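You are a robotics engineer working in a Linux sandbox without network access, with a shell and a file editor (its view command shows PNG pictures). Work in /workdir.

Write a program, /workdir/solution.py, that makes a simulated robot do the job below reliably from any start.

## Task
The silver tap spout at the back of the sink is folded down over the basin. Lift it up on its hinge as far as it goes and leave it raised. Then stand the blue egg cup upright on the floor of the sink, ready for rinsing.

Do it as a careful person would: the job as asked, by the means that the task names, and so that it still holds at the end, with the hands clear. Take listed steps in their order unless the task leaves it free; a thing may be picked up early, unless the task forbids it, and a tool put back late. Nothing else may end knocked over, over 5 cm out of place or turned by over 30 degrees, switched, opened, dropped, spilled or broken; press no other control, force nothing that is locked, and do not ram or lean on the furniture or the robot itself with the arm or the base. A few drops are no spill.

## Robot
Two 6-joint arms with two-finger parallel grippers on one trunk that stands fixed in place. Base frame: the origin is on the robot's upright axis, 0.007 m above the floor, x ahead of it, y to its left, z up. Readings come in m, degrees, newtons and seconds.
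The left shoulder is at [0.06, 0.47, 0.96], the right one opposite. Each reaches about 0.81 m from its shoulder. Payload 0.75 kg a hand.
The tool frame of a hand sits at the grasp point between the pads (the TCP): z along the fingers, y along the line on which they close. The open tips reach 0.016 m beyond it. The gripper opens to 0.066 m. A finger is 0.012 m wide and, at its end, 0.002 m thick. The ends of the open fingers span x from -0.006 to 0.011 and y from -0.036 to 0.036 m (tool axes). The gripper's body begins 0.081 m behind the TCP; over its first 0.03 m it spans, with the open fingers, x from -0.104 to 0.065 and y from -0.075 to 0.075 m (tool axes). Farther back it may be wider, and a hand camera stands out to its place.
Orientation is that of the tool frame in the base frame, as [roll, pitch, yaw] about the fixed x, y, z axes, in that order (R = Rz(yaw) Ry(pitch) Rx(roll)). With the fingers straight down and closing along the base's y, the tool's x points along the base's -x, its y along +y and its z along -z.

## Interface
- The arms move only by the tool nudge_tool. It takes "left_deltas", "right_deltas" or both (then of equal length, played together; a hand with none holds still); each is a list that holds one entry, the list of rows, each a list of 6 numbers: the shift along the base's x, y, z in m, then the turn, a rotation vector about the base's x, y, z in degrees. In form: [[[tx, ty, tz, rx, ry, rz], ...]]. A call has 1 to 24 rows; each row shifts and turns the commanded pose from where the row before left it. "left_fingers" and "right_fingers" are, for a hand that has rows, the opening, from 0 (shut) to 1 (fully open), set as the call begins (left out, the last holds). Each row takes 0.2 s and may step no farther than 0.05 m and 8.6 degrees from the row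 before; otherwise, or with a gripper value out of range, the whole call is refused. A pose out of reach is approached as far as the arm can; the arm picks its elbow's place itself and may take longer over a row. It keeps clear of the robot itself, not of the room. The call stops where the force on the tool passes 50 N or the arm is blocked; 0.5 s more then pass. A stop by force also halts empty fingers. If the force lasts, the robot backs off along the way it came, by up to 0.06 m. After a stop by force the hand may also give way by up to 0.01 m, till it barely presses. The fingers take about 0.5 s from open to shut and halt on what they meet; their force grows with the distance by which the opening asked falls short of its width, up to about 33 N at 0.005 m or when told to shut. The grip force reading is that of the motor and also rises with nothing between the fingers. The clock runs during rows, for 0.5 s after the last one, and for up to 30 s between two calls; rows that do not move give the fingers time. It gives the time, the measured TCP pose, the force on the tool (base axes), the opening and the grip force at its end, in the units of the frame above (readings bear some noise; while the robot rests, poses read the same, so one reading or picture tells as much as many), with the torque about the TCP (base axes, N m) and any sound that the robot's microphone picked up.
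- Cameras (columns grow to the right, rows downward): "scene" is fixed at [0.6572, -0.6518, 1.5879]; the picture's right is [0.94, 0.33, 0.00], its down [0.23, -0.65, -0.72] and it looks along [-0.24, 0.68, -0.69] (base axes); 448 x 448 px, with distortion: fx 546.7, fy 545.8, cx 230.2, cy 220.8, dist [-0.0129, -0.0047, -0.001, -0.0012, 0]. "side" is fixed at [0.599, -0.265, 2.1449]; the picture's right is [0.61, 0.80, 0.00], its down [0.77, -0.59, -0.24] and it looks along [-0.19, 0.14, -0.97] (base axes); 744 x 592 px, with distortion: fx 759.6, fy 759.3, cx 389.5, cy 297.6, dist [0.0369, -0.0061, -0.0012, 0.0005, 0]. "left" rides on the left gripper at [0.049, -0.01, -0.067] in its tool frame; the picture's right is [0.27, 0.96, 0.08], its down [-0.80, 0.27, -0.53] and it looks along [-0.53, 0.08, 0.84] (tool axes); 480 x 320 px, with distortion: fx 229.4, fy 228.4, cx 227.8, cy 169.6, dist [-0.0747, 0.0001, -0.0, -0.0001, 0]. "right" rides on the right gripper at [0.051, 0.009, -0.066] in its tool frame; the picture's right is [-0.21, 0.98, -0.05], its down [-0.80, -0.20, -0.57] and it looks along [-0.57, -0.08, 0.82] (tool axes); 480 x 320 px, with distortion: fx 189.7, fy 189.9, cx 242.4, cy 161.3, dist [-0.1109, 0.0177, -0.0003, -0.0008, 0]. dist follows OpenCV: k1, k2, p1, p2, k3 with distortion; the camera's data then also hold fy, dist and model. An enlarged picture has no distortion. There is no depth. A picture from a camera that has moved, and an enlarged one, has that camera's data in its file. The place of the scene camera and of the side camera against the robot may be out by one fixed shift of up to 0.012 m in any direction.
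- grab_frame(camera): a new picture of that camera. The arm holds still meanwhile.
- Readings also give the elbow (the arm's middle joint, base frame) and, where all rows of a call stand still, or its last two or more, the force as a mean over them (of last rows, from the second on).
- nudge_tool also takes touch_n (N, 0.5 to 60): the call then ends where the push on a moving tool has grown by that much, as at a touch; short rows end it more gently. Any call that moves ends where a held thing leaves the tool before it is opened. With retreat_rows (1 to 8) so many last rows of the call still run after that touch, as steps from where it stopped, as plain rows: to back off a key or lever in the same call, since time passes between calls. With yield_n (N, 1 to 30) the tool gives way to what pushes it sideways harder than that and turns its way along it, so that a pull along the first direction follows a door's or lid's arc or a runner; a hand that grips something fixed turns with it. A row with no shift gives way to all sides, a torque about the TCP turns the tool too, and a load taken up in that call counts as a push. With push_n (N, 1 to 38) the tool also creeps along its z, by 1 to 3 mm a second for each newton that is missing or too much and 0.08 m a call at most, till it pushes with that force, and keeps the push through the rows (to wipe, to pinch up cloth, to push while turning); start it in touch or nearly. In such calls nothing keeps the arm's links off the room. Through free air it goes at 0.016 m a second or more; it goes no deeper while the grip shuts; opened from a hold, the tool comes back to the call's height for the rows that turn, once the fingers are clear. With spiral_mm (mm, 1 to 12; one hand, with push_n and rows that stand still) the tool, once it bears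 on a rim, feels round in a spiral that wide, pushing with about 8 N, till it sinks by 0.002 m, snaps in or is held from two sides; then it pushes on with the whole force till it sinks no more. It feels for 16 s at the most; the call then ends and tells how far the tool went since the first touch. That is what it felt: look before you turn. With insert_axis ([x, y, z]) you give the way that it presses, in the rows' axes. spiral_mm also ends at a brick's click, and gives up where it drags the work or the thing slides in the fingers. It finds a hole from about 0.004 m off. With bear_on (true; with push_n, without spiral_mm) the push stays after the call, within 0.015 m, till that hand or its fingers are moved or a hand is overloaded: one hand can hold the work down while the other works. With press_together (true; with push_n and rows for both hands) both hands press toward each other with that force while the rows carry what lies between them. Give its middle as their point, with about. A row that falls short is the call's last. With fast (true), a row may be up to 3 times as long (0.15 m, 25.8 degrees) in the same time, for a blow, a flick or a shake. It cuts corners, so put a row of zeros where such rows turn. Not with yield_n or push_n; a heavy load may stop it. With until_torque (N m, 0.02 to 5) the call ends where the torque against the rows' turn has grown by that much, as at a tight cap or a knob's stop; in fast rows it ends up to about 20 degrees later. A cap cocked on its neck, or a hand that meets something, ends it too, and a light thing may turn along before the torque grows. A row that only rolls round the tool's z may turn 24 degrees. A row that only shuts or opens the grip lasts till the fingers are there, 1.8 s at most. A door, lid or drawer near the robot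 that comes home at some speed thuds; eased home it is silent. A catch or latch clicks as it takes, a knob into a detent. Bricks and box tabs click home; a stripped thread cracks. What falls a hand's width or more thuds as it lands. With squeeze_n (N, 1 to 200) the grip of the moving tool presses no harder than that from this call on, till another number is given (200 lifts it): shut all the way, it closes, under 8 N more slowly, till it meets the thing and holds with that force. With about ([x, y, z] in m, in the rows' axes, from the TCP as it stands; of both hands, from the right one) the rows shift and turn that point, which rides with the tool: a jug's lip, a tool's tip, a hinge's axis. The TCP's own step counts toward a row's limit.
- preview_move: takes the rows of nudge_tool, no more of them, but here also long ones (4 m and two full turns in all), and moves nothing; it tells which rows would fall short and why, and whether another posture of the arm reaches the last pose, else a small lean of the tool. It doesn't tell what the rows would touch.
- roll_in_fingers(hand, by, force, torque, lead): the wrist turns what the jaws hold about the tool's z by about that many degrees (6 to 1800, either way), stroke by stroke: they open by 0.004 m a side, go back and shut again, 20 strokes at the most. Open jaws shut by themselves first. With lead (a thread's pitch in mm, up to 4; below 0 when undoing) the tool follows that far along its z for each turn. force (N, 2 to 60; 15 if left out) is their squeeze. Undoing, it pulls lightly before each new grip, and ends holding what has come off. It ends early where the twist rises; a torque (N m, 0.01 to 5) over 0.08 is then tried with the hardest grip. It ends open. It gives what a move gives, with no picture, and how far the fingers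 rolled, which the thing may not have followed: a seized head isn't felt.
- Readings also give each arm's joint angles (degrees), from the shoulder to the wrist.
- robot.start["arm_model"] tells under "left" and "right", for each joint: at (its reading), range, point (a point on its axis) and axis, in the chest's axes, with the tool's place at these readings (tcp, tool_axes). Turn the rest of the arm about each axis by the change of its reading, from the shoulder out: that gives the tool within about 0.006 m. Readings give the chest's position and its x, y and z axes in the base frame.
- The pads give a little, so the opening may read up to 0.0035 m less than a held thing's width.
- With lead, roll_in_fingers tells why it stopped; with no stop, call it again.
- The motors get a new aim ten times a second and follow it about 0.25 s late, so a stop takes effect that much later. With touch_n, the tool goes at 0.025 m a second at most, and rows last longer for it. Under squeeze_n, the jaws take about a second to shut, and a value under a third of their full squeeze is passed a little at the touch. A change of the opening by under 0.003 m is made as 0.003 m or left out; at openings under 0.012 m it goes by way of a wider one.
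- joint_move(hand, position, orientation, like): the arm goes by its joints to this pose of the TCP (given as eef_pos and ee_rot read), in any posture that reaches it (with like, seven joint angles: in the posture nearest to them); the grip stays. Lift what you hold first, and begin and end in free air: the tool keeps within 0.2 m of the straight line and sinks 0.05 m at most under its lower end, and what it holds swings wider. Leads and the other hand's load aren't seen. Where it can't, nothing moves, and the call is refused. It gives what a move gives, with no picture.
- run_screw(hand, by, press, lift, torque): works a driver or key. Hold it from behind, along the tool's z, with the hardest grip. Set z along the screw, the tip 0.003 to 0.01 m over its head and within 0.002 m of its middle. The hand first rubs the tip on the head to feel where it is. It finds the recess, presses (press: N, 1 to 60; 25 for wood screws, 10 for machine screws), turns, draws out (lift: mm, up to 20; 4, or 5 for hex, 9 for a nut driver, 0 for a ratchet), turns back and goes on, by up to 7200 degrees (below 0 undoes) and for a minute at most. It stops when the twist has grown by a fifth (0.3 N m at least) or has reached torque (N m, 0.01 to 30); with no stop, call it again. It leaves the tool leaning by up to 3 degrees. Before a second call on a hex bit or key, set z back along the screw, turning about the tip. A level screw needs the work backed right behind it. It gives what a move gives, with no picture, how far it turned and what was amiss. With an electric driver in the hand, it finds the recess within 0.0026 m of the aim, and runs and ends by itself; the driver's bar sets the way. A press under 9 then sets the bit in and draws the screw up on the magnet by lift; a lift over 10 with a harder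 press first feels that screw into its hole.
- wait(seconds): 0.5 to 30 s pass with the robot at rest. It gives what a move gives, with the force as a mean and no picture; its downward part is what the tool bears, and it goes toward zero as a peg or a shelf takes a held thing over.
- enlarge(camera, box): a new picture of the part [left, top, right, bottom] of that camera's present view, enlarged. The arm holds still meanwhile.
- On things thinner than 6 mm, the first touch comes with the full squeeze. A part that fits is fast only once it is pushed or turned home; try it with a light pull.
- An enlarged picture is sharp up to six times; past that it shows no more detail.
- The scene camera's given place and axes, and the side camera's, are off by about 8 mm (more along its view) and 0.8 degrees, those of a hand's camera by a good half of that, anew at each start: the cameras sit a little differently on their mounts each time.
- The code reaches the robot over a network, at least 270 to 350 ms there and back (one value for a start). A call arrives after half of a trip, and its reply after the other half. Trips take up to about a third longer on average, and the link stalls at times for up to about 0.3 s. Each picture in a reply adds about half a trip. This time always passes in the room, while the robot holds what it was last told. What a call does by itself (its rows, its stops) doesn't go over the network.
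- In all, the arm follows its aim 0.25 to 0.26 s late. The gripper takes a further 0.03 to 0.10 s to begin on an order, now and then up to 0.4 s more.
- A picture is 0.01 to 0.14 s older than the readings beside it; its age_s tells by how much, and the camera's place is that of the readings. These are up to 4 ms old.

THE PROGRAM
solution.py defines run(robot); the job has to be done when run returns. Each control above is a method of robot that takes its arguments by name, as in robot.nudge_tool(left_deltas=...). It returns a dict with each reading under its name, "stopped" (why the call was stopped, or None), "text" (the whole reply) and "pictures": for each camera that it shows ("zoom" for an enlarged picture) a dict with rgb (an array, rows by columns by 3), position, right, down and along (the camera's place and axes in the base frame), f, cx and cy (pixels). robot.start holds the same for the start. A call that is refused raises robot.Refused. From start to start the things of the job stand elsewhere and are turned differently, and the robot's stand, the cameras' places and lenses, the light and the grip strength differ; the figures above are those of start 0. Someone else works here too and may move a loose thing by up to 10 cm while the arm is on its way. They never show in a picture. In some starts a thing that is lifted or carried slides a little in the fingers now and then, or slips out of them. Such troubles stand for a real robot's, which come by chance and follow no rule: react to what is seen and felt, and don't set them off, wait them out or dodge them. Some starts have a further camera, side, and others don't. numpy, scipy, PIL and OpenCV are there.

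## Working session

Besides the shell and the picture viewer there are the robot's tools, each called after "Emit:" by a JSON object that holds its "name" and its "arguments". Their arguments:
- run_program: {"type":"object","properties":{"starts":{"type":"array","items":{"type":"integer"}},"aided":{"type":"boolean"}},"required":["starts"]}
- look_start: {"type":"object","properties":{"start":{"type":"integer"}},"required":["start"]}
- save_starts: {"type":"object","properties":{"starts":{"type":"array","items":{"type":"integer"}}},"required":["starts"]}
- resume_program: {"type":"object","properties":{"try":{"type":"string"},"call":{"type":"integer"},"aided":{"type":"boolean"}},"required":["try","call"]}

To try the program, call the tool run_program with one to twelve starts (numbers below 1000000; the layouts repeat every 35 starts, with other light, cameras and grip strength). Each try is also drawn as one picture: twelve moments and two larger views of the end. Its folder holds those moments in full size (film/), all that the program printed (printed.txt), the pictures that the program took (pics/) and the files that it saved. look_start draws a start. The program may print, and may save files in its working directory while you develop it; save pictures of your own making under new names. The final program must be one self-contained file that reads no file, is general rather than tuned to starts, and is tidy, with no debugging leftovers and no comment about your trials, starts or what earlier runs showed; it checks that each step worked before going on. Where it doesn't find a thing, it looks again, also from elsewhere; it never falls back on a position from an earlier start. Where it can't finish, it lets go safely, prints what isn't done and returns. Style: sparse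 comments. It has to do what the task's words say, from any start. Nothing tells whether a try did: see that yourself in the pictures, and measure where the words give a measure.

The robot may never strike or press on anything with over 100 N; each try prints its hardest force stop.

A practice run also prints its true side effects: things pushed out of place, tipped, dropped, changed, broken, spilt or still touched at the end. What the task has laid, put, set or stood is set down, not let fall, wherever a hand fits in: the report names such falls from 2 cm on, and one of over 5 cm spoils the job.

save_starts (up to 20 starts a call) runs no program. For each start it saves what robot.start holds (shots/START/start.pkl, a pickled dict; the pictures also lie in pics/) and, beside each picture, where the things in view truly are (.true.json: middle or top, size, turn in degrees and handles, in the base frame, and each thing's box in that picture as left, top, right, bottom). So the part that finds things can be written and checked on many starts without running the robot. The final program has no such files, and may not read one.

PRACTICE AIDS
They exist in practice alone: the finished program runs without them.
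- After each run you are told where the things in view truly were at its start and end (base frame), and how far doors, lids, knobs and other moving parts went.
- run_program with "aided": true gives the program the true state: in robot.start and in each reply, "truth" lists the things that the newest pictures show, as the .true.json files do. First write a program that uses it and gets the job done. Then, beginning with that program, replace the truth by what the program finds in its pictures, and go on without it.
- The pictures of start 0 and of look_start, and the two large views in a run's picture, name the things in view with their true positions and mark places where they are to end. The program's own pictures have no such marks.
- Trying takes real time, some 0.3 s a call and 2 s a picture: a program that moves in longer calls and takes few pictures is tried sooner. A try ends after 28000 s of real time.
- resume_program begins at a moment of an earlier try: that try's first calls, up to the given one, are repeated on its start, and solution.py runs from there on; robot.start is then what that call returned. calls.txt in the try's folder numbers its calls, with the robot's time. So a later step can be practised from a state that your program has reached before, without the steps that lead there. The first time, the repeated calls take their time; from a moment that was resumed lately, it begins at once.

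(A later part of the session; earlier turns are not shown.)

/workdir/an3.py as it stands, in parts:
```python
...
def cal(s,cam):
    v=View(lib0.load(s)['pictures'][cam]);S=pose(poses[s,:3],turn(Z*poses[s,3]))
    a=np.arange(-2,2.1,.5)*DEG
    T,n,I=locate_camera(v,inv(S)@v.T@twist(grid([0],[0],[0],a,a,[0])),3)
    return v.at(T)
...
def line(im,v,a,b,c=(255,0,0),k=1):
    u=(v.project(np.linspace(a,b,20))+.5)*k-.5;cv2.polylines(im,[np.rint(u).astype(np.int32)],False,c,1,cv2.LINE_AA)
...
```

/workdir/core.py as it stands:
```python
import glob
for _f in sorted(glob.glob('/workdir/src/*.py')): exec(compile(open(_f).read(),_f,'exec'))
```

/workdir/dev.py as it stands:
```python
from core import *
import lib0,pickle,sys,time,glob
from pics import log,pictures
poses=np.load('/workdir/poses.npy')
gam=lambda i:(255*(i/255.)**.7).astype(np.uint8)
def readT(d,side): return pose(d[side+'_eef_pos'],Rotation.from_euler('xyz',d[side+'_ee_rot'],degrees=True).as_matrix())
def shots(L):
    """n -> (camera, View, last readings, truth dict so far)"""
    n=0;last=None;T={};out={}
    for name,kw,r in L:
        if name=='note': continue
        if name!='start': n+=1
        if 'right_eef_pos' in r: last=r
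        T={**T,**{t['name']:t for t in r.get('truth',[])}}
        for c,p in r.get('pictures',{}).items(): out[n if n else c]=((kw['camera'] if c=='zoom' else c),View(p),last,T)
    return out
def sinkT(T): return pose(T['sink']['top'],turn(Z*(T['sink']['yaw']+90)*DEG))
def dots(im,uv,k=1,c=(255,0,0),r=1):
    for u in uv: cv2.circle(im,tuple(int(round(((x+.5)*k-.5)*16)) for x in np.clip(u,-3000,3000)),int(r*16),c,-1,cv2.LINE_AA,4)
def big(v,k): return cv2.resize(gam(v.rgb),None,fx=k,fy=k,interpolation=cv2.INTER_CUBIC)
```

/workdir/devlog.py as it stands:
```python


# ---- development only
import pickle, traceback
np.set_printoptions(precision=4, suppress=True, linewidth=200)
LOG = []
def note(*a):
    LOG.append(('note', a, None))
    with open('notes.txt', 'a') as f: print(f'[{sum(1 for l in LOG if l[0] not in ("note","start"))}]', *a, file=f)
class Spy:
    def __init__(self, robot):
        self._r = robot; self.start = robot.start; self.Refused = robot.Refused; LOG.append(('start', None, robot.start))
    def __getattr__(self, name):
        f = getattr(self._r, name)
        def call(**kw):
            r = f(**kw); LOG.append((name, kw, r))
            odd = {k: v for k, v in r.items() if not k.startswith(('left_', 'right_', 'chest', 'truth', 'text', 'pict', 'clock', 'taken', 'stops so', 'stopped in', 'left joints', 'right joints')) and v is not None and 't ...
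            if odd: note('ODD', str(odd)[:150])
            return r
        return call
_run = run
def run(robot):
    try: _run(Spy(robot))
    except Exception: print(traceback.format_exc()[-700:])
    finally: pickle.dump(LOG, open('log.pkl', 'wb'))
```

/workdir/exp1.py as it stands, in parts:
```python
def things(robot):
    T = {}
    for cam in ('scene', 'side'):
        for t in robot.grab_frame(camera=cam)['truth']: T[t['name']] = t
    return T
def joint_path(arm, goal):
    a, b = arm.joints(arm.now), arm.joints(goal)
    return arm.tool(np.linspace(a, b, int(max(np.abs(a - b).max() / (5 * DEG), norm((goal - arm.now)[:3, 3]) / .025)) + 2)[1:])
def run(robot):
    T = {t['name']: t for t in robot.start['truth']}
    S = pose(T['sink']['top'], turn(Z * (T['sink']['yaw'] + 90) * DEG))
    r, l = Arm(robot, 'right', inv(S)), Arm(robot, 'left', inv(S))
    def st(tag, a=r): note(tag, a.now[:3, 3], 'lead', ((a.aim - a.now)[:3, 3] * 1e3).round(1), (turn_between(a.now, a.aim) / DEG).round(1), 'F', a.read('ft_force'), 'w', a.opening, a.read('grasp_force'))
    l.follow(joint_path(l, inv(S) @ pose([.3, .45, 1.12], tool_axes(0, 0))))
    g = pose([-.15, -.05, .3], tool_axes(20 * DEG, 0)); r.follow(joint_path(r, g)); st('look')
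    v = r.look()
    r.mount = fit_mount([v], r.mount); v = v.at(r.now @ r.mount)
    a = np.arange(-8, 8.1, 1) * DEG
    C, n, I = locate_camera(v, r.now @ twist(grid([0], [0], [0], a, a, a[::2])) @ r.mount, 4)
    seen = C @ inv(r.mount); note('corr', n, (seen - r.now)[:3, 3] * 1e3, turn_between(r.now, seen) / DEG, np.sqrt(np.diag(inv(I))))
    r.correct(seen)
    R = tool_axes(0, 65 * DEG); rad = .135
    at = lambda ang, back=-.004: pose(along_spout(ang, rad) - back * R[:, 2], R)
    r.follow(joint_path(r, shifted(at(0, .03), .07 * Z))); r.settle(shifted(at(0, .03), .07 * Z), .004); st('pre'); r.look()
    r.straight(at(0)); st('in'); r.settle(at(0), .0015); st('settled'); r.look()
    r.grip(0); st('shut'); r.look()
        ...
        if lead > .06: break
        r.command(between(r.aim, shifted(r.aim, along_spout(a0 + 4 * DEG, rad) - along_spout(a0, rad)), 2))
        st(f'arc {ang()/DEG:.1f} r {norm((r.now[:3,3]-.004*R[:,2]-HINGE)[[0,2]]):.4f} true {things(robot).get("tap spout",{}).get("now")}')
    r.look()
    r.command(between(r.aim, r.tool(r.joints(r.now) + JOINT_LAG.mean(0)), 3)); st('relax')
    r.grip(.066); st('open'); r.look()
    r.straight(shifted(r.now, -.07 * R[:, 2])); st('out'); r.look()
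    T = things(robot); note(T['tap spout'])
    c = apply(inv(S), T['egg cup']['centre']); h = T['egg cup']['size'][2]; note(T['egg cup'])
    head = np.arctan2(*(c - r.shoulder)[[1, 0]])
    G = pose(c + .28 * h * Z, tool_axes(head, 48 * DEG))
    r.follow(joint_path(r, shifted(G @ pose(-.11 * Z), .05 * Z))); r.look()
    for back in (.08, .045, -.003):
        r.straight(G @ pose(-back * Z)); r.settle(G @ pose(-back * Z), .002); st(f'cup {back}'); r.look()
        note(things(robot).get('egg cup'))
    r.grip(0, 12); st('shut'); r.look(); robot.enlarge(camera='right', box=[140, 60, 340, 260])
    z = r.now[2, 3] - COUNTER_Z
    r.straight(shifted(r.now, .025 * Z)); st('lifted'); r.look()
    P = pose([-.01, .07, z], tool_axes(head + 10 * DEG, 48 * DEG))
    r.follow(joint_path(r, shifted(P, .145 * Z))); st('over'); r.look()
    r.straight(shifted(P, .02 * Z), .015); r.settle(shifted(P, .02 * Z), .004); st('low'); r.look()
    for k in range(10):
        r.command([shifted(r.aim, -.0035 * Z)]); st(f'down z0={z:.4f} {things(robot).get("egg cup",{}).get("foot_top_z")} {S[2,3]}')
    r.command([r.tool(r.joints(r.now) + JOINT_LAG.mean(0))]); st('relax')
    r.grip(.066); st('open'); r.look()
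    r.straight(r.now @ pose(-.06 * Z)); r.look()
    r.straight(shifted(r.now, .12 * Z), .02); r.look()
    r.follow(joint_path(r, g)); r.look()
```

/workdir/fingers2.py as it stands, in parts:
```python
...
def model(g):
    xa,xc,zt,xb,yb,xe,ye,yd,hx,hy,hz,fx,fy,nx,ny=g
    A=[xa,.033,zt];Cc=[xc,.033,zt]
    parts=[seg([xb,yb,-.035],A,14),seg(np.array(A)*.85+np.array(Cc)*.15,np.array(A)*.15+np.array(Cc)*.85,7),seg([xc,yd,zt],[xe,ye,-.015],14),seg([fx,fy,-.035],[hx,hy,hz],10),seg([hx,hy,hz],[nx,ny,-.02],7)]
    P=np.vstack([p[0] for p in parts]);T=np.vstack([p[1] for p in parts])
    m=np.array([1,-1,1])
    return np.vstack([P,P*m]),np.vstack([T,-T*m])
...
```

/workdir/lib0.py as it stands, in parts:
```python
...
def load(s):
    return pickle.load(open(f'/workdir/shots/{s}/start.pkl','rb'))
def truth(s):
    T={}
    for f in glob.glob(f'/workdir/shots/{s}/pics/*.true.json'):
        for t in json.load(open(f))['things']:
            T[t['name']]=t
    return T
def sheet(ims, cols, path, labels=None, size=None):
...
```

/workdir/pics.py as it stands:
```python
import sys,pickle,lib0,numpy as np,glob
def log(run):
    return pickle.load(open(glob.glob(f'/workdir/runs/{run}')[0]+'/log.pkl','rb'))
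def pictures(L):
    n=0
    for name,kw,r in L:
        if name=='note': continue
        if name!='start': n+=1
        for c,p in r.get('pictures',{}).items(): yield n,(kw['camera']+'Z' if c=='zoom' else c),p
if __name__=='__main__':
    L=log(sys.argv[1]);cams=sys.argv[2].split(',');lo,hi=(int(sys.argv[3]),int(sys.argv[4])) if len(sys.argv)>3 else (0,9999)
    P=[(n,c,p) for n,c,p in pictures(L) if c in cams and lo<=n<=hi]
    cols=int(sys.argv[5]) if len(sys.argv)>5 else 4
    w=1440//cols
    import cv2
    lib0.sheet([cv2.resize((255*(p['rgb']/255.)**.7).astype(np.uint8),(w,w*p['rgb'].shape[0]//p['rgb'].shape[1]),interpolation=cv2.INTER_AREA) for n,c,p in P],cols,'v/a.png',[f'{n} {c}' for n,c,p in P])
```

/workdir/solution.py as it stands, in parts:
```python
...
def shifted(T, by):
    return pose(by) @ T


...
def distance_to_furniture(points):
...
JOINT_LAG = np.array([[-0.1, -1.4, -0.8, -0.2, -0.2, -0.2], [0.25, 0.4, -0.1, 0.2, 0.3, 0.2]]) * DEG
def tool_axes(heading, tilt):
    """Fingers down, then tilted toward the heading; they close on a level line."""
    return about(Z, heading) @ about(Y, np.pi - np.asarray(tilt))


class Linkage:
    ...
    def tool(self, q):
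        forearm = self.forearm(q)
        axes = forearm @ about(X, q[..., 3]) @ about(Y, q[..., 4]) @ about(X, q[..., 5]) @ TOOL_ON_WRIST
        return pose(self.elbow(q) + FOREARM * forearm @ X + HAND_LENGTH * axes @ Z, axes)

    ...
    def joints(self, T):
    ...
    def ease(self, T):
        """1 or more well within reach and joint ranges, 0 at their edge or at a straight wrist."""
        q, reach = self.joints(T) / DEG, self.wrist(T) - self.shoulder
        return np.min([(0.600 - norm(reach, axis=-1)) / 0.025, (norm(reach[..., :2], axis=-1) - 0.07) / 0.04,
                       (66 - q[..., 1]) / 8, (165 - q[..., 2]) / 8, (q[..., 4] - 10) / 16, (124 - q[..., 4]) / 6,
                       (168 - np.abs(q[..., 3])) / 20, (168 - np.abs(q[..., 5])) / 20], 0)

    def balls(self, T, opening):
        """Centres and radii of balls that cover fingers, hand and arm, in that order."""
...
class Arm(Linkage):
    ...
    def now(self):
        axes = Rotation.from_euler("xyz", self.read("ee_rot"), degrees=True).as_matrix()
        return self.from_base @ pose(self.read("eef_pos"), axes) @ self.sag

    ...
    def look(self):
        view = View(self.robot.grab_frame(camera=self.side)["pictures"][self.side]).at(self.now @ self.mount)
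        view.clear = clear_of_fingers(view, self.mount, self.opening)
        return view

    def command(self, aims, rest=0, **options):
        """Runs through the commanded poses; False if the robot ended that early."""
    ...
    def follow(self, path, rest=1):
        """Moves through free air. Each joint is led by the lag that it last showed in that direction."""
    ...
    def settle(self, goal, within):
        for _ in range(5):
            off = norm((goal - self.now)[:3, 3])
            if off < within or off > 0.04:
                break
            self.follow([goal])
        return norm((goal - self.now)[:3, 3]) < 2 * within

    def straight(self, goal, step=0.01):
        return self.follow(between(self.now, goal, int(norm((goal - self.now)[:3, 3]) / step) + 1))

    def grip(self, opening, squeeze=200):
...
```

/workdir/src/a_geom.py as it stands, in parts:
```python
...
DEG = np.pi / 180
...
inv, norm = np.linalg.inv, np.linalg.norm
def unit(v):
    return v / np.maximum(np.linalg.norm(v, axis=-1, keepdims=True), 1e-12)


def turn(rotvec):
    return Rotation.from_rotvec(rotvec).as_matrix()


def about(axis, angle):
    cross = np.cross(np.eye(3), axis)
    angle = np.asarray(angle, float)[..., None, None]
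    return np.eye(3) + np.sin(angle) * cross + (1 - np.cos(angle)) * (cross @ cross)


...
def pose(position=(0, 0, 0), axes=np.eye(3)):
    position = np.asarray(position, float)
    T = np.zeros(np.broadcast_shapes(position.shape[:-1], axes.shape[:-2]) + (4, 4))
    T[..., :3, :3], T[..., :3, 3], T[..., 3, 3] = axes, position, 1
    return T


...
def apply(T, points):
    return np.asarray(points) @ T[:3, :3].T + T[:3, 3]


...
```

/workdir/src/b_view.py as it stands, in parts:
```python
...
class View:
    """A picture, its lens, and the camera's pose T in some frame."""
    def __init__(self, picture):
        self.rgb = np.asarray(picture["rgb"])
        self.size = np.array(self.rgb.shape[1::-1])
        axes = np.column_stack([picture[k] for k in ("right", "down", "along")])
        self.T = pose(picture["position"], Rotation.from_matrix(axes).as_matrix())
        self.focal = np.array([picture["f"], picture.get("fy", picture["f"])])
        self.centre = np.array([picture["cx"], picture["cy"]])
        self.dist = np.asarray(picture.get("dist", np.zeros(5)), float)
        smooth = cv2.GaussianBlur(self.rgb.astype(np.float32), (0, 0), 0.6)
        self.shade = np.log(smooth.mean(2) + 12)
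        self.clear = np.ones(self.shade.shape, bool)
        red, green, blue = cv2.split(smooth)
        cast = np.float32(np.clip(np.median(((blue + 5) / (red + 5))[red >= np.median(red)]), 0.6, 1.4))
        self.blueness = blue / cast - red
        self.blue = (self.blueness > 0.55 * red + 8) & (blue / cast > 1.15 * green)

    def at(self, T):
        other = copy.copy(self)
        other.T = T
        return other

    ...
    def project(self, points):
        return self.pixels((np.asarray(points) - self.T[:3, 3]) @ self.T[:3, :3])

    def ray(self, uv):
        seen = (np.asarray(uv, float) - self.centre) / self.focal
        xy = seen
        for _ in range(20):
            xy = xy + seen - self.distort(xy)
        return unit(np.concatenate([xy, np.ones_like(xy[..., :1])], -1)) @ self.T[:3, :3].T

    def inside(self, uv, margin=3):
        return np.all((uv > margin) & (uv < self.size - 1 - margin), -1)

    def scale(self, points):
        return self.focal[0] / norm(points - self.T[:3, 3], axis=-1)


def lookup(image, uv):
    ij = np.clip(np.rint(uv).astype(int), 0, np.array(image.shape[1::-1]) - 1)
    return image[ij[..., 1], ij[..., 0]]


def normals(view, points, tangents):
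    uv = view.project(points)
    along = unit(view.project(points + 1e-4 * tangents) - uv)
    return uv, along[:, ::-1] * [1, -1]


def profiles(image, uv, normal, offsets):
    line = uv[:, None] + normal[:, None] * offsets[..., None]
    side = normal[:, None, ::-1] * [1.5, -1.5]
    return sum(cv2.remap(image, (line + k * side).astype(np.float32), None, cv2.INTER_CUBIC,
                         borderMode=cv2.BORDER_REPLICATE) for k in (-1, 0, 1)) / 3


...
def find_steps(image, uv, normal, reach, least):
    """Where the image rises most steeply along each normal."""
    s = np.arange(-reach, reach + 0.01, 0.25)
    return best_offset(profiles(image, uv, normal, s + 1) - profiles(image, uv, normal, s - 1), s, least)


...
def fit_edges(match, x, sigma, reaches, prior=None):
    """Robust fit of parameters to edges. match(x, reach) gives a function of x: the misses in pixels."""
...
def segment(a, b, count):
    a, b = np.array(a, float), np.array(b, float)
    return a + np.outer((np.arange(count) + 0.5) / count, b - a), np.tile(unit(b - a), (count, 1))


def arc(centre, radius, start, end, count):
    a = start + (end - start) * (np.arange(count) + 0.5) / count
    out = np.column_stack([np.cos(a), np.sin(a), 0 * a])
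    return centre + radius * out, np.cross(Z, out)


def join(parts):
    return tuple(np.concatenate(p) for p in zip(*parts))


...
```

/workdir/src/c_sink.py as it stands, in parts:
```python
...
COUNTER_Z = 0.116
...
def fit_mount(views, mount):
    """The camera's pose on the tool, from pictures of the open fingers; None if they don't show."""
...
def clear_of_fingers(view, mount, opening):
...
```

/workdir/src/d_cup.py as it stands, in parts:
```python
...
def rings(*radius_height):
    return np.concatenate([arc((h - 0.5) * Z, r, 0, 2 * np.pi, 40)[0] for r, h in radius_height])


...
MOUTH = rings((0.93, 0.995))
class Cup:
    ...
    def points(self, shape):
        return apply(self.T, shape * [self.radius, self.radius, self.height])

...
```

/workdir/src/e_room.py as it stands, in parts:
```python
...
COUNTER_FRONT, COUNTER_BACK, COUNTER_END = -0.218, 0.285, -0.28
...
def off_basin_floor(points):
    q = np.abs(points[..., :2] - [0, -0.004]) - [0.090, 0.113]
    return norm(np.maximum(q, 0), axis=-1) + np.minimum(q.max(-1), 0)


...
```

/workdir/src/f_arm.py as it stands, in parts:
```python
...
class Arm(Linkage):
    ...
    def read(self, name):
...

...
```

View /workdir/v/a.png

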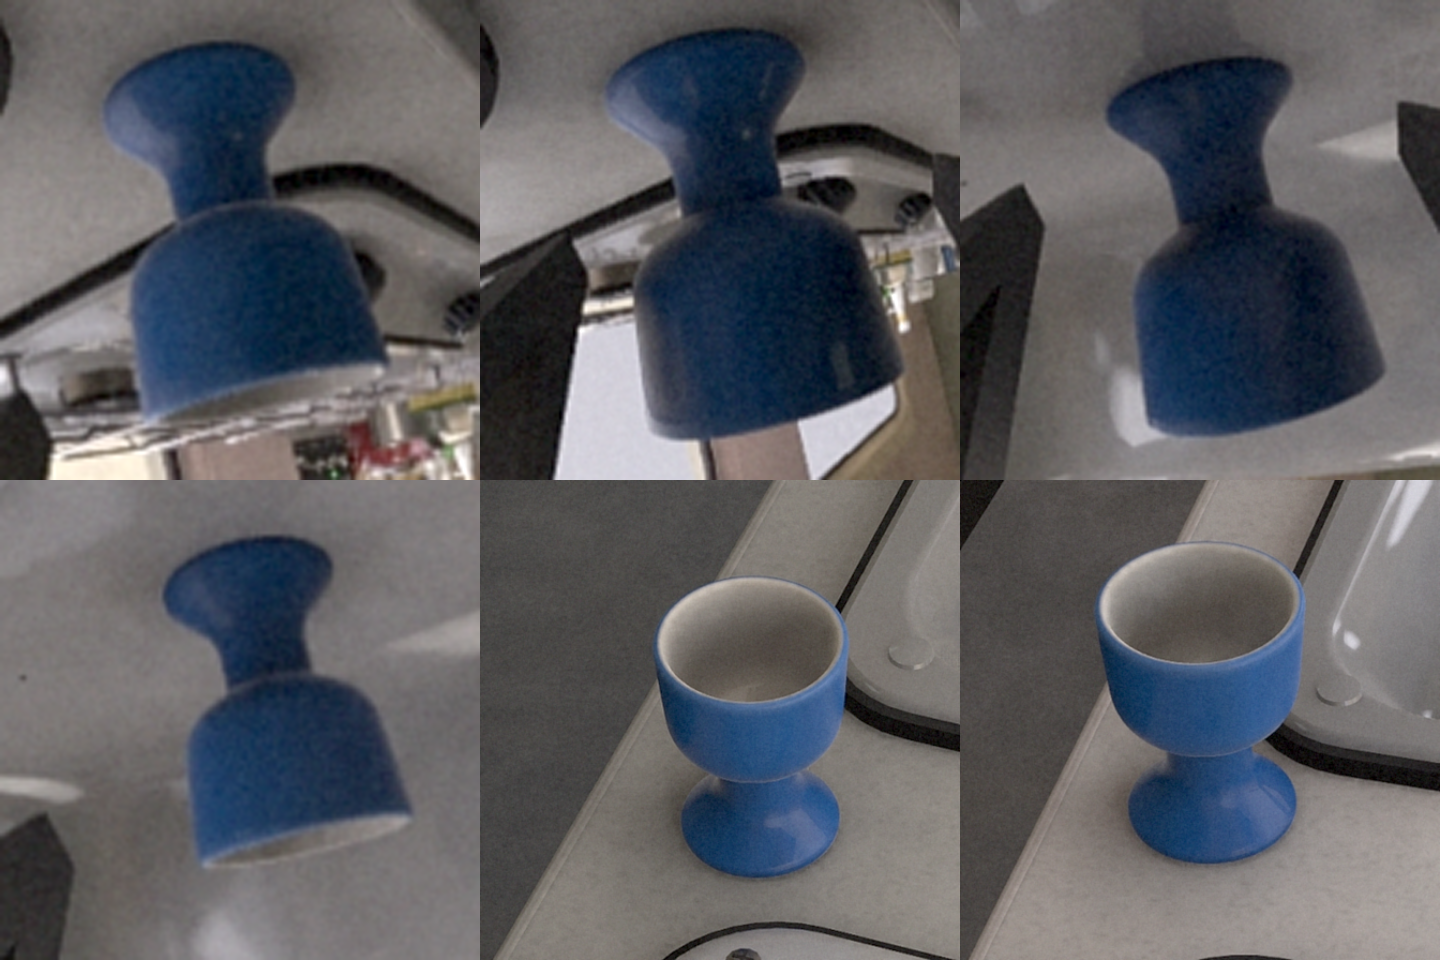

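```bash
cd /workdir && sed -i 's/        self.blueness = blue \/ cast - red/        self.blueness = np.maximum(blue \/ cast - 1.7 * red, -70)/; s/self.blue = (self.blueness > 0.55 \* red + 8)/self.blue = (blue \/ cast > 1.5 * red + 6)/' src/b_view.py && cat > cupshape.py <<'EOF'
from dev import *
import core
from scipy.optimize import least_squares
from an3 import cal
P=shots(log('006_start0'));data=[]
c,v,l,T=P[3];S=sinkT(T);m=fit_mount([v],inv(readT(l,'right'))@v.T)
for n in (119,127,132,179,181):
    c,v,l,T=P[n];v=v.at(inv(S)@readT(l,'right')@m);v.clear=clear_of_fingers(v,m,.066)
    k,lab,st,cen=cv2.connectedComponentsWithStats(v.blue.astype(np.uint8));b=1+st[1:,4].argmax()
    cen=cen[b];p=apply(inv(S),T['egg cup']['centre']);p=v.T[:3,3]+v.ray(cen)*norm(p-v.T[:3,3])
    data.append([v,Cup(pose(p),.024,.0627)])
for s in (0,3,12):
    L=pickle.load(open(f'runs/005_start{s}/log.pkl','rb'));T=lib0.truth(s);S=pose(poses[s,:3],turn(Z*poses[s,3]))
    v=View([r for t,l,r in L if t=='scene_cup'][0]['pictures']['zoom']).at(cal(s,'scene').T);e=T['egg cup']
    data.append([v,Cup(pose(apply(inv(S),e['centre'])),e['size'][0]/2,e['size'][2])])
H=[.46,.49,.53,.59,.66,.8,.985,1.0, 0,.02,.05,.19, .19,.27,.46]
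R=np.array([.45,.68,.82,.92,.96,.985,1,.97, .80,.84,.81,.48, .48,.42,.42])
def shapes(R): 
    z=list(zip(R,H));return rings(*z[:8]),rings(*z[8:12]),rings(*z[12:])
def chords(v,cup,parts):
    hulls=[];o=0;out=[]
    for part in parts:
        uv=v.project(cup.points(part)).astype(np.float32);order=cv2.convexHull(uv,clockwise=True,returnPoints=False)[:,0];hulls.append((order+o,uv[order]));o+=len(part)
    for idx,uv in hulls:
        for a,b,ua,ub in zip(idx,np.roll(idx,-1),uv,np.roll(uv,-1,0)):
            k=int(norm(ua-ub)/(.002*v.scale(cup.centre)))+1
            for t in (np.arange(k)+.5)/k:
                if all(cv2.pointPolygonTest(o_,(ua+(ub-ua)*t).tolist(),True)<-1.5 for _,o_ in hulls if o_ is not uv): out.append((a,b,t))
    out=np.array(out);return out[:,0].astype(int),out[:,1].astype(int),out[:,2:]
mv=lambda c,x:Cup(pose(c.centre+x[:3]*.01,c.T[:3,:3]@turn([x[3]*.1,x[4]*.1,0])),c.radius,c.height)
for it,reach in enumerate((12,10,8,6,4,4,3,3,3,3,3,3)):
    parts=shapes(R);A=np.vstack(parts);obs=[]
    for v,cup in data:
        a,b,t=chords(v,cup,parts);pa,pb=cup.points(A[a]),cup.points(A[b])
        uv,nr=normals(v,pa+(pb-pa)*t,unit(pb-pa));off,ok=find_steps(v.blueness,uv,nr,reach,5)
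        obs.append((a[ok],b[ok],t[ok],(uv+nr*off[:,None])[ok],nr[ok]))
    if it==0: print('inward',np.mean(((v.project(cup.centre)-uv)*nr).sum(1)>0))
    def f(x):
        dR=x[:len(R)].copy();dR[6]=0;A=np.vstack(shapes(R+dR));r=[x[:len(R)]*(1000 if it<4 else 20),x[len(R):]*.3]
        for k,((v,cup),(a,b,t,uv,nr)) in enumerate(zip(data,obs)):
            r.append(((v.project(mv(cup,x[len(R)+5*k:]).points(A[a]+(A[b]-A[a])*t))-uv)*nr).sum(1))
        return np.concatenate(r)
    o=least_squares(f,np.zeros(len(R)+5*len(data)),loss='cauchy',f_scale=reach/5);x=o.x;R=R+x[:len(R)];R[6]=1
    for k,d in enumerate(data): d[1]=mv(d[1],x[len(R)+5*k:])
print(R.round(3),np.median(abs(o.fun)))
ims=[]
for (v,cup),ob in zip(data,obs):
    print(cup.centre,cup.lean/DEG)
    u=v.project(cup.centre);w=int(.045*v.scale(cup.centre));k=180/w;im=big(v,k);A=np.vstack(shapes(R));a,b,t=ob[:3]
    dots(im,v.project(cup.points(A[a]+(A[b]-A[a])*t)),k);dots(im,ob[3],k,(0,255,0));dots(im,v.project(cup.points(MOUTH)),k,(255,255,0))
    ims.append(cv2.getRectSubPix(im,(360,360),tuple(u*k)))
lib0.sheet(ims,4,'v/a.png')
EOF
python3 cupshape.py
```

```text
inward 1.0
[0.533 0.641 0.8   0.893 0.925 0.954 1.    0.99  0.801 0.832 0.829 0.471 0.426 0.418 0.404] 0.23940183201913884
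[-0.1648  0.2318  0.1421] 5.611440078432014
[-0.164   0.232   0.1429] 4.585022178020317
[-0.1626  0.2317  0.145 ] 4.722377902761744
[-0.0015  0.075   0.0379] 3.52261172444213
[-0.0007  0.0793  0.0372] 3.539978537174072
[-0.1704  0.2348  0.1509] 0.510270648662592
[-0.1738  0.2536  0.1538] 0.7734161173057857
[-0.1389  0.238   0.1541] 0.19126986907316534
```

View /workdir/v/a.png

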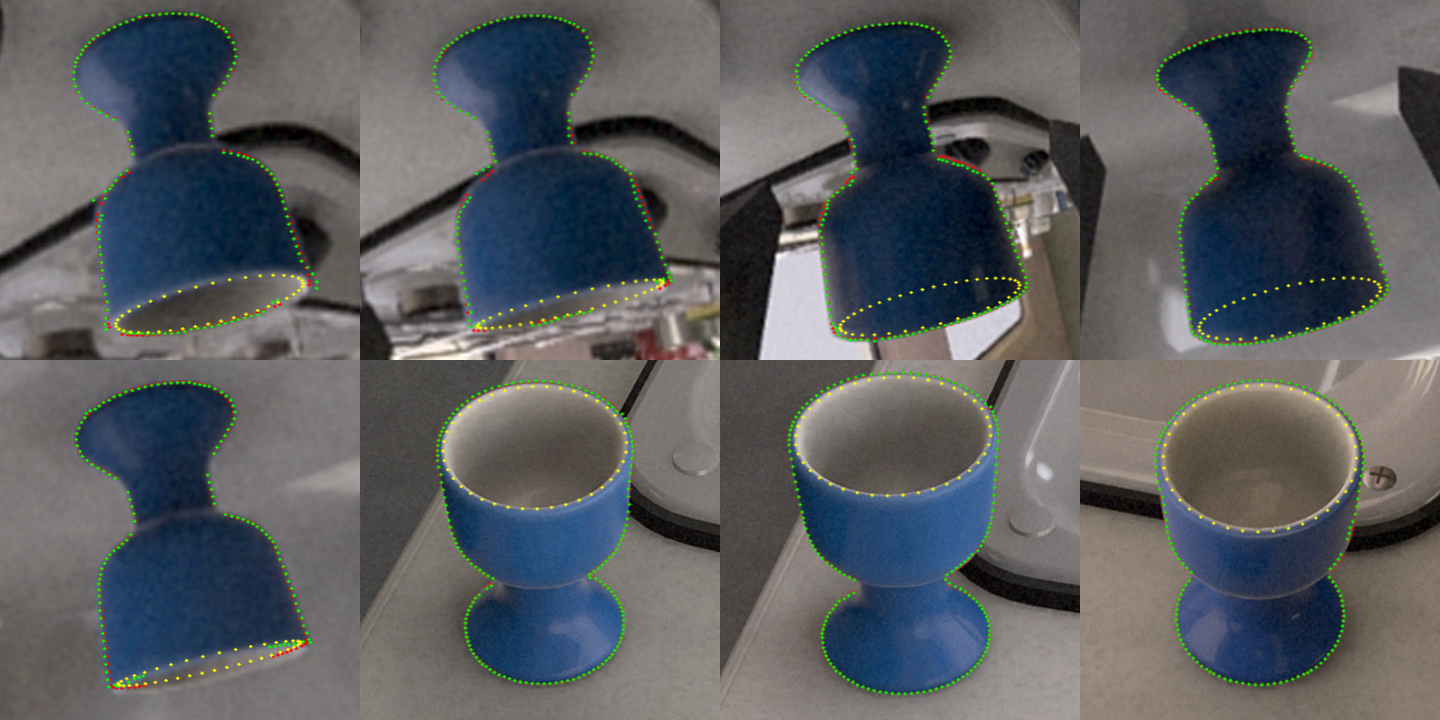

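```bash
cd /workdir
rm src/d_cup.py; mv src/e_room.py src/d_room.py
cat > src/e_cup.py <<'EOF'


# ---------------------------------------------------------------- the egg cup
# Its frame: origin on the axis at half height, z toward the mouth. Shapes are in radii and heights.

def rings(*radius_height):
    return np.concatenate([arc((h - 0.5) * Z, r, 0, 2 * np.pi, 40)[0] for r, h in radius_height])


BOWL = rings((0.53, 0.46), (0.66, 0.49), (0.80, 0.53), (0.89, 0.59), (0.925, 0.66), (1.0, 0.985), (0.98, 1.0))
FOOT = rings((0.80, 0.0), (0.835, 0.02), (0.825, 0.05), (0.47, 0.19))
STEM = rings((0.43, 0.19), (0.405, 0.46))
MOUTH = rings((0.94, 0.995))


class Cup:
    def __init__(self, T, radius=0.025, height=0.062):
        self.T, self.radius, self.height = T, radius, height
        self.centre, self.axis = T[:3, 3], T[:3, 2]
        self.lean = np.arccos(np.clip(self.axis[2], -1, 1))

    def at(self, T):
        return Cup(T, self.radius, self.height)

    def points(self, shape=np.vstack([BOWL, FOOT])):
        return apply(self.T, shape * [self.radius, self.radius, self.height])

    def bottom(self):
        return self.points()[:, 2].min()

    def parts(self, view):
        shows_mouth = (view.T[:3, 3] - self.centre) @ self.axis > self.height / 2
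        return (FOOT, STEM, BOWL, MOUTH)[:3 + int(shows_mouth)]

    def draw(self, view):
        """The pixels that should be blue."""
        image = np.zeros(view.shade.shape, np.uint8)
        for part in self.parts(view):
            uv = np.rint(view.project(self.points(part)).clip(-2000, 2000) * 16).astype(np.int32)
            cv2.fillConvexPoly(image, cv2.convexHull(uv), int(part is not MOUTH), shift=4)
        return image > 0

    def outline(self, view):
        """Where the blue ends: points in the cup's own units, their pixels, and normals toward the blue."""
        chords = []
        for part in self.parts(view):
            uv = view.project(self.points(part)).astype(np.float32)
            hull = part[cv2.convexHull(uv, clockwise=part is not MOUTH, returnPoints=False)[:, 0]]
            chords += [segment(a, b, 1 + int(20 * abs(b - a)[2])) for a, b in zip(hull, np.roll(hull, -1, 0))]
        own, along = join(chords)
        uv, normal = normals(view, self.points(own), self.points(own + along) - self.points(own))
        drawn, inner, outer = self.draw(view), uv + 1.5 * normal, uv - 2 * normal
        keep = lookup(drawn & view.clear, inner) & lookup(~drawn & view.clear, outer) & view.inside(uv)
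        return own[keep], uv[keep], normal[keep]

    def overlap(self, view):
        """How well the blue at and around the cup's place matches its shape, from 0 to 1."""
        drawn = self.draw(view) & view.clear
        left, top, width, height = cv2.boundingRect(drawn.astype(np.uint8))
        pad = max(width, height) // 4
        window = np.s_[max(top - pad, 0):top + height + pad, max(left - pad, 0):left + width + pad]
        drawn, blue = drawn[window], (view.blue & view.clear)[window]
        least = 0.7 * self.radius * self.height * view.scale(self.centre) ** 2 / 2
        return (drawn & blue).sum() / max((drawn | blue).sum(), least)


def fit_cup(views, cup, shift, lean, size=1e-4):
    """Fits the cup's outline to the pictures; shift, lean and size tell how far each may be off."""
    def changed(x):
        return Cup(pose(cup.centre + x[:3], turn(x[3:6]) @ cup.T[:3, :3]), cup.radius + x[6], cup.height + x[7])

    def match(x, reach):
        found = []
        for view in views:
            own, uv, normal = changed(x).outline(view)
            offset, ok = find_steps(view.blueness, uv, normal, reach, 5)
            found.append((view, own[ok], (uv + normal * offset[:, None])[ok], normal[ok]))
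        return lambda x: np.concatenate([((view.project(changed(x).points(own)) - uv) * normal).sum(1)
                                         for view, own, uv, normal in found])

    sigma = np.r_[np.ones(3) * shift, np.ones(3) * lean, size * cup.radius, size * cup.height]
    far = np.clip(0.007 * max(view.scale(cup.centre) for view in views), 3, 16)
    return changed(fit_edges(match, np.zeros(8), sigma, np.r_[far, np.geomspace(far, 2.5, 6)])[0])


def blue_blobs(view):
    mask = cv2.morphologyEx((view.blue & view.clear).astype(np.uint8), cv2.MORPH_OPEN, np.ones((3, 3), np.uint8))
    labels = cv2.connectedComponents(cv2.dilate(mask, np.ones((7, 7), np.uint8)))[1] * mask
    areas = np.bincount(labels.ravel())[1:]
    return [labels == k + 1 for k in np.argsort(-areas)[:8] if areas[k] > 25]


def middle(mask):
    m = cv2.moments(mask.view(np.uint8), True)
    return np.array([m["m10"], m["m01"]]) / max(m["m00"], 1)


def onto_blob(view, cup, blob, level):
    """Shifts the cup till it covers the blob: at its present height if level, else as far off as its size tells."""
    eye = view.T[:3, 3]
    way, distance = view.ray(middle(blob)), norm(cup.centre - eye)
    for _ in range(3):
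        if level:
            distance = (cup.centre[2] - eye[2]) / min(way[2], -0.05)
        cup = cup.at(pose(eye + distance * way, cup.T[:3, :3]))
        drawn = cup.draw(view) & view.clear
        if not drawn.any():
            break
        way = unit(way + view.ray(middle(blob)) - view.ray(middle(drawn)))
        distance *= np.clip(np.sqrt(0.9 * drawn.sum() / blob.sum()), 0.7, 1.4)
    return cup


def ground_under(point):
    return 0.0 if off_basin_floor(point) < 0.05 else COUNTER_Z


def on_worktop(point):
    return COUNTER_FRONT - 0.02 < point[0] < COUNTER_BACK and COUNTER_END < point[1] < 0.5


RESTING = [np.eye(3), about(Y, np.pi), *(about(Z, np.arange(16) * np.pi / 8) @ about(Y, 86 * DEG))]


def search_cup(view, model):
    """The cup at rest anywhere on the worktop or in the basin: its overlap and the cup, or 0 and None."""
    guesses = []
    for blob, ground in itertools.product(blue_blobs(view), (0.0, COUNTER_Z)):
        place = onto_blob(view, model.at(pose((ground + 0.03) * Z)), blob, True).centre
        area = blob.sum() / view.scale(place) ** 2
        if on_worktop(place) and ground_under(place) == ground and 2e-4 < area < 8e-3:
            for axes in RESTING:
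                resting = model.at(pose((ground - model.at(pose(axes=axes)).bottom()) * Z, axes))
                guesses.append(onto_blob(view, resting, blob, True))
    guesses.sort(key=lambda cup: -cup.overlap(view))
    standing = [cup for cup in guesses[3:] if cup.lean < DEG][:1]
    fits = [fit_cup([view], cup, [0.01, 0.01, 0.001], [0.003, 0.003, 0.3], 0.03) for cup in guesses[:3] + standing]
    return max([(0.0, None)] + [(cup.overlap(view), cup) for cup in fits], key=lambda found: found[0])


def track_cup(view, cup, lean):
    """The cup in a close view, lying about as it did; None if it doesn't show like that."""
    guesses = [cup] + [onto_blob(view, cup, blob, False) for blob in blue_blobs(view)[:3]]
    guesses.sort(key=lambda guess: -guess.overlap(view))
    best = max((fit_cup([view], guess, 0.02, lean) for guess in guesses[:2]), key=lambda fit: fit.overlap(view))
    return best if best.overlap(view) > 0.6 else None
EOF
python3 - <<'EOF'
s=open('/workdir/src/b_view.py').read()
s=s.replace('''    side = normal[:, None, ::-1] * [1.5, -1.5]
''','''    side = normal[:, None, ::-1] * [1.5, -1.5]
    if not len(uv):
        return line[..., 0]
''')
open('/workdir/src/b_view.py','w').write(s)
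EOF
cat > t.py <<'EOF'
from dev import *
from an3 import cal
ims=[]
for s in range(40):
    S=pose(poses[s,:3],turn(Z*poses[s,3]));e=lib0.truth(s)['egg cup'];c=apply(inv(S),e['centre']);o=f'{s:2d}'
    for cam in('scene','side'):
        v=cal(s,cam);t=time.time();q,cup=search_cup(v,Cup(pose()))
        o+=f' | {q:.2f} '+(f'{((cup.centre-c)*1e3).round(0)} lean {cup.lean/DEG:.0f} d {2e3*cup.radius-1e3*e["size"][0]:.0f} h {1e3*(cup.height-e["size"][2]):.0f}' if cup else '')
        im=gam(v.rgb);im2=im.copy();im2[v.blue]=(255,0,0)
        ims.append(np.vstack([cv2.getRectSubPix(i,(60,56),tuple(v.project(c))) for i in(im,im2)]))
    print(o)
lib0.sheet(ims,16,'v/a.png',[i//2 for i in range(80)],(90,168))
EOF
python3 t.py
```

```text
 0 | 0.82 [-1.  2. -0.] lean 0 d -0 h -1 | 0.62 [-2.  2. -0.] lean 0 d 2 h -1
 1 | 0.84 [-1.  3.  1.] lean 0 d -1 h 1 | 0.11 [ -0. -19.   1.] lean 180 d -1 h 3
 2 | 0.77 [-2.  3.  1.] lean 0 d 0 h 1 | 0.60 [-3.  1.  1.] lean 0 d 1 h 1
 3 | 0.85 [-2.  4. -2.] lean 0 d -1 h -1 | 0.59 [-1.  3. -2.] lean 0 d -1 h -3
 4 | 0.78 [-1.  2. -1.] lean 0 d -1 h -1 | 0.00 
 5 | 0.86 [-1.  4. -1.] lean 0 d -1 h 0 | 0.73 [-1.  3. -1.] lean 0 d 0 h -1
 6 | 0.83 [-2.  1. -1.] lean 0 d 0 h -0 | 0.73 [-2.  2. -1.] lean 0 d 1 h -1
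 7 | 0.81 [-2.  4.  2.] lean 0 d -1 h 3 | 0.73 [-2.  2.  2.] lean 0 d 0 h 3
 8 | 0.80 [-2.  5.  2.] lean 0 d -1 h 0 | 0.41 [-2.  1.  2.] lean 0 d -0 h 1
 9 | 0.78 [-2.  3.  1.] lean 0 d 0 h 1 | 0.69 [-2.  2.  1.] lean 0 d 1 h 1
10 | 0.46 [-1.  3.  1.] lean 0 d -2 h 0 | 0.77 [-1.  1.  1.] lean 0 d -1 h -1
11 | 0.80 [-0.  3.  2.] lean 0 d -1 h 2 | 0.56 [-1.  0.  2.] lean 0 d -1 h 3
12 | 0.81 [  24.  -90. -115.] lean 0 d 1 h 4 | 0.72 [-1.  2.  1.] lean 0 d 1 h 0
13 | 0.80 [-2.  3. -1.] lean 0 d -1 h -2 | 0.81 [-2.  3. -1.] lean 0 d -1 h -2
14 | 0.85 [-0. -0.  1.] lean 0 d -2 h -1 | 0.00 
15 | 0.82 [-2.  0.  1.] lean 0 d -1 h -0 | 0.66 [-2.  2.  1.] lean 0 d 1 h 1
16 | 0.79 [-1. -1.  1.] lean 0 d -0 h 1 | 0.74 [-1.  1.  1.] lean 0 d 1 h 2
17 | 0.81 [-2.  3. -2.] lean 0 d -1 h -2 | 0.71 [-2.  1. -2.] lean 0 d 1 h -3
18 | 0.71 [-1.  2.  0.] lean 0 d 0 h 0 | 0.68 [-1.  2.  0.] lean 0 d 1 h 0
19 | 0.78 [-1.  1. -1.] lean 0 d -2 h -2 | 0.00 
20 | 0.83 [-2.  2. -1.] lean 0 d -1 h -0 | 0.00 
21 | 0.76 [-0.  0.  2.] lean 0 d -0 h 0 | 0.00 
22 | 0.80 [-1.  1.  1.] lean 0 d -1 h -0 | 0.68 [-1.  3.  1.] lean 0 d 1 h 1
23 | 0.77 [-1.  2. -1.] lean 0 d -1 h -2 | 0.60 [-1.  2. -1.] lean 0 d 1 h -3
24 | 0.81 [0. 3. 1.] lean 0 d -0 h -0 | 0.69 [-1.  1.  1.] lean 0 d -1 h 0
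25 | 0.81 [-1.  2. -1.] lean 0 d 0 h -0 | 0.00 
26 | 0.49 [-10.   0.   2.] lean 0 d -2 h 4 | 0.45 [-1.  2.  2.] lean 0 d 1 h 3
27 | 0.79 [-1.  1. -0.] lean 0 d -0 h 0 | 0.00 
28 | 0.71 [-1.  1.  1.] lean 0 d 1 h 0 | 0.54 [-1.  2.  1.] lean 0 d 1 h 0
29 | 0.83 [-1.  0. -2.] lean 0 d -1 h -2 | 0.75 [-2.  2. -2.] lean 0 d 0 h -2
30 | 0.79 [-1.  2. -0.] lean 0 d -1 h -0 | 0.00 
31 | 0.79 [-2.  1. -1.] lean 0 d -0 h -1 | 0.75 [-2.  3. -1.] lean 0 d 0 h -3
32 | 0.78 [-1.  2. -1.] lean 0 d -1 h -1 | 0.67 [-1.  2. -1.] lean 0 d -1 h -2
33 | 0.84 [-1.  1.  1.] lean 0 d -0 h 0 | 0.73 [-1.  2.  1.] lean 0 d 1 h 1
34 | 0.79 [-1.  3. -0.] lean 0 d -1 h -1 | 0.61 [-2.  3.  0.] lean 0 d 2 h -0
35 | 0.76 [-1.  2. -0.] lean 0 d 0 h -1 | 0.72 [-1.  2. -0.] lean 0 d 1 h -1
36 | 0.80 [-1.  0.  1.] lean 0 d -1 h 1 | 0.46 [-0.  2.  1.] lean 0 d -1 h 2
37 | 0.84 [-2.  3.  1.] lean 0 d -0 h 1 | 0.65 [-3.  2.  1.] lean 0 d 1 h 1
38 | 0.83 [-2.  5. -2.] lean 0 d -2 h -1 | 0.11 [ 15.   8. -10.] lean 86 d -2 h -4
39 | 0.81 [-1.  2. -1.] lean 0 d -1 h -1 | 0.59 [-1.  2. -1.] lean 0 d -1 h -2
```

View /workdir/v/a.png

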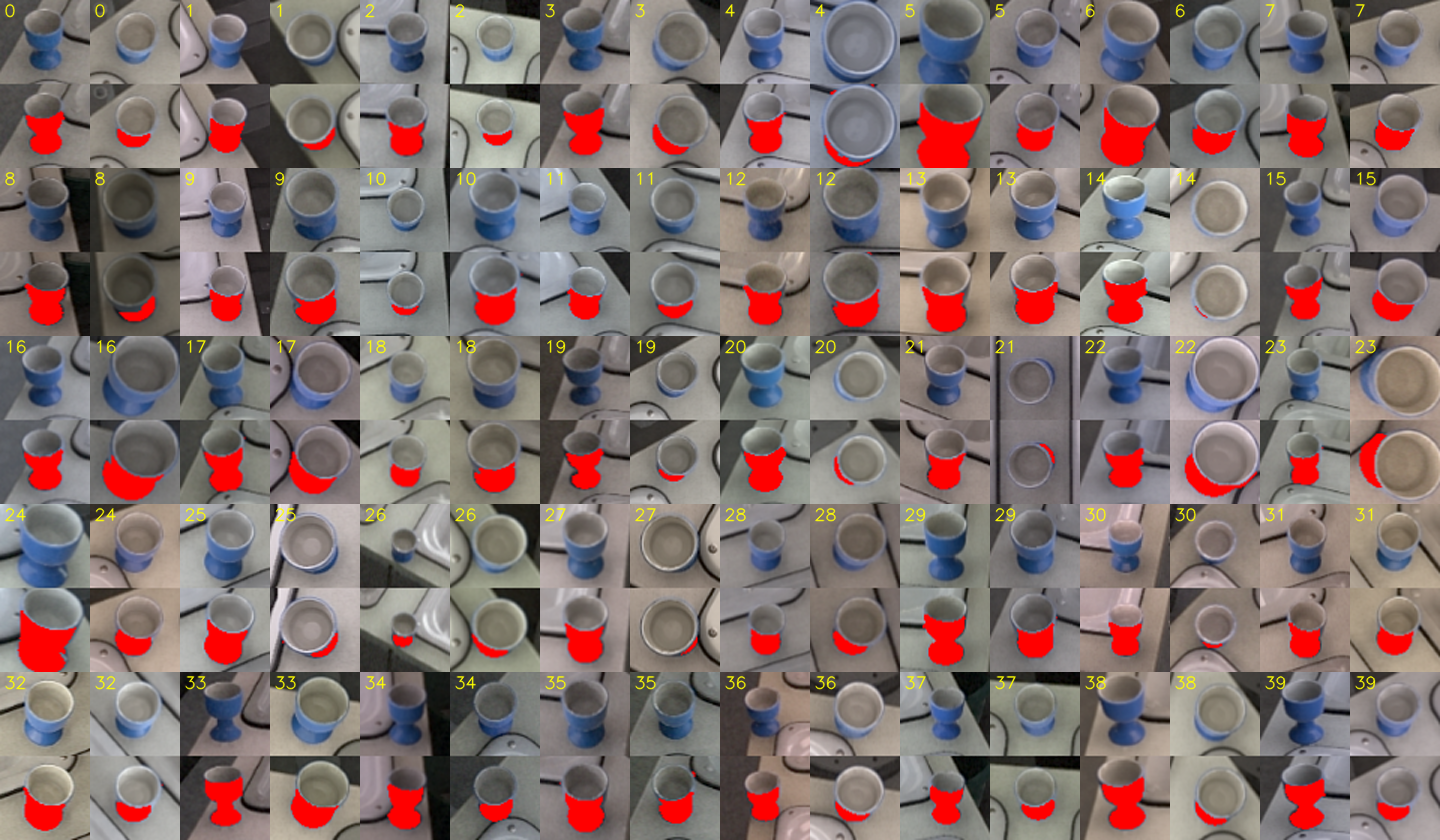

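```bash
cd /workdir && python3 - <<'EOF'
s=open('src/e_cup.py').read()
s=s.replace('''        if on_worktop(place) and ground_under(place) == ground and 2e-4 < area < 8e-3:
''','''        at_rim = place + (view.T[:3, 3] - place) * max(COUNTER_Z - place[2], 0) / (view.T[2, 3] - place[2])
        if on_worktop(place) and ground_under(place) == ground_under(at_rim) == ground and 2e-4 < area < 8e-3:
''')
open('src/e_cup.py','w').write(s)
e=open('exp1.py').read()
head=e[:e.index("    a = np.arange(-8")]
open('exp2.py','w').write(head+'''
    c = apply(inv(S), T['egg cup']['centre']); h = T['egg cup']['size'][2]
    cup = Cup(pose(c), T['egg cup']['size'][0] / 2, h)
    head = np.arctan2(*(c - r.shoulder)[[1, 0]])
    G = lambda back: pose(cup.centre + .28 * h * Z, tool_axes(head, 48 * DEG)) @ pose(-back * Z)
    r.follow(joint_path(r, shifted(G(.09), .05 * Z)))
    for back in (.085, .05, -.004):
        r.straight(G(back)); r.settle(G(back), .003); st(f'cup {back}'); v = r.look()
        new = track_cup(v, cup, .06)
        if new is None: return
        note('seen', new.centre, new.overlap(v), 'true', apply(inv(S), LOG[-1][2]['truth'][[t['name'] for t in LOG[-1][2]['truth']].index('egg cup')]['centre'])); cup = new
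    r.settle(G(-.004), .002); r.look()
    r.grip(0, 20); st('shut'); r.look()
    z = r.now[2, 3] - COUNTER_Z
    r.straight(shifted(r.now, .1 * Z), .02); st('lifted'); r.look()
    rng = np.random.default_rng(2); n = 0
    while n < 36:
        P = pose(rng.uniform([-.2, -.1, .25], [.03, .12, .33]), tool_axes(rng.uniform(-25, 80) * DEG, rng.uniform(-10, 70) * DEG))
        path = joint_path(r, P); cs, rs = r.balls(path, .05)
        if r.ease(P) < .7 or r.ease(path).min() < .2 or path[:, 2, 3].min() < .235 or (distance_to_furniture(cs) - rs).min() < .04: continue
        if not r.follow(path): break
        n += 1; r.look(); st('pose')
    if r.opening < .03:
        r.grip(.066); r.follow(joint_path(r, g)); r.look(); things(robot); return
    P = pose([-.01, .07, z], tool_axes(head + 10 * DEG, 48 * DEG))
    r.follow(joint_path(r, shifted(P, .2 * Z))); st('over'); r.look()
    r.straight(shifted(P, .02 * Z), .015); r.settle(shifted(P, .02 * Z), .004); st('low'); r.look()
    for k in range(10):
        r.command([shifted(r.aim, -.0035 * Z)]); r.look(); st(f'down z0={z:.4f}')
    r.command([r.tool(r.joints(r.now) + JOINT_LAG.mean(0))]); st('relax')
    r.grip(.066); st('open'); r.look()
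    r.straight(r.now @ pose(-.06 * Z)); r.look()
    r.straight(shifted(r.now, .12 * Z), .02); r.look()
''')
EOF
cat src/*.py exp2.py devlog.py > solution.py
```

```text
(no output)
```

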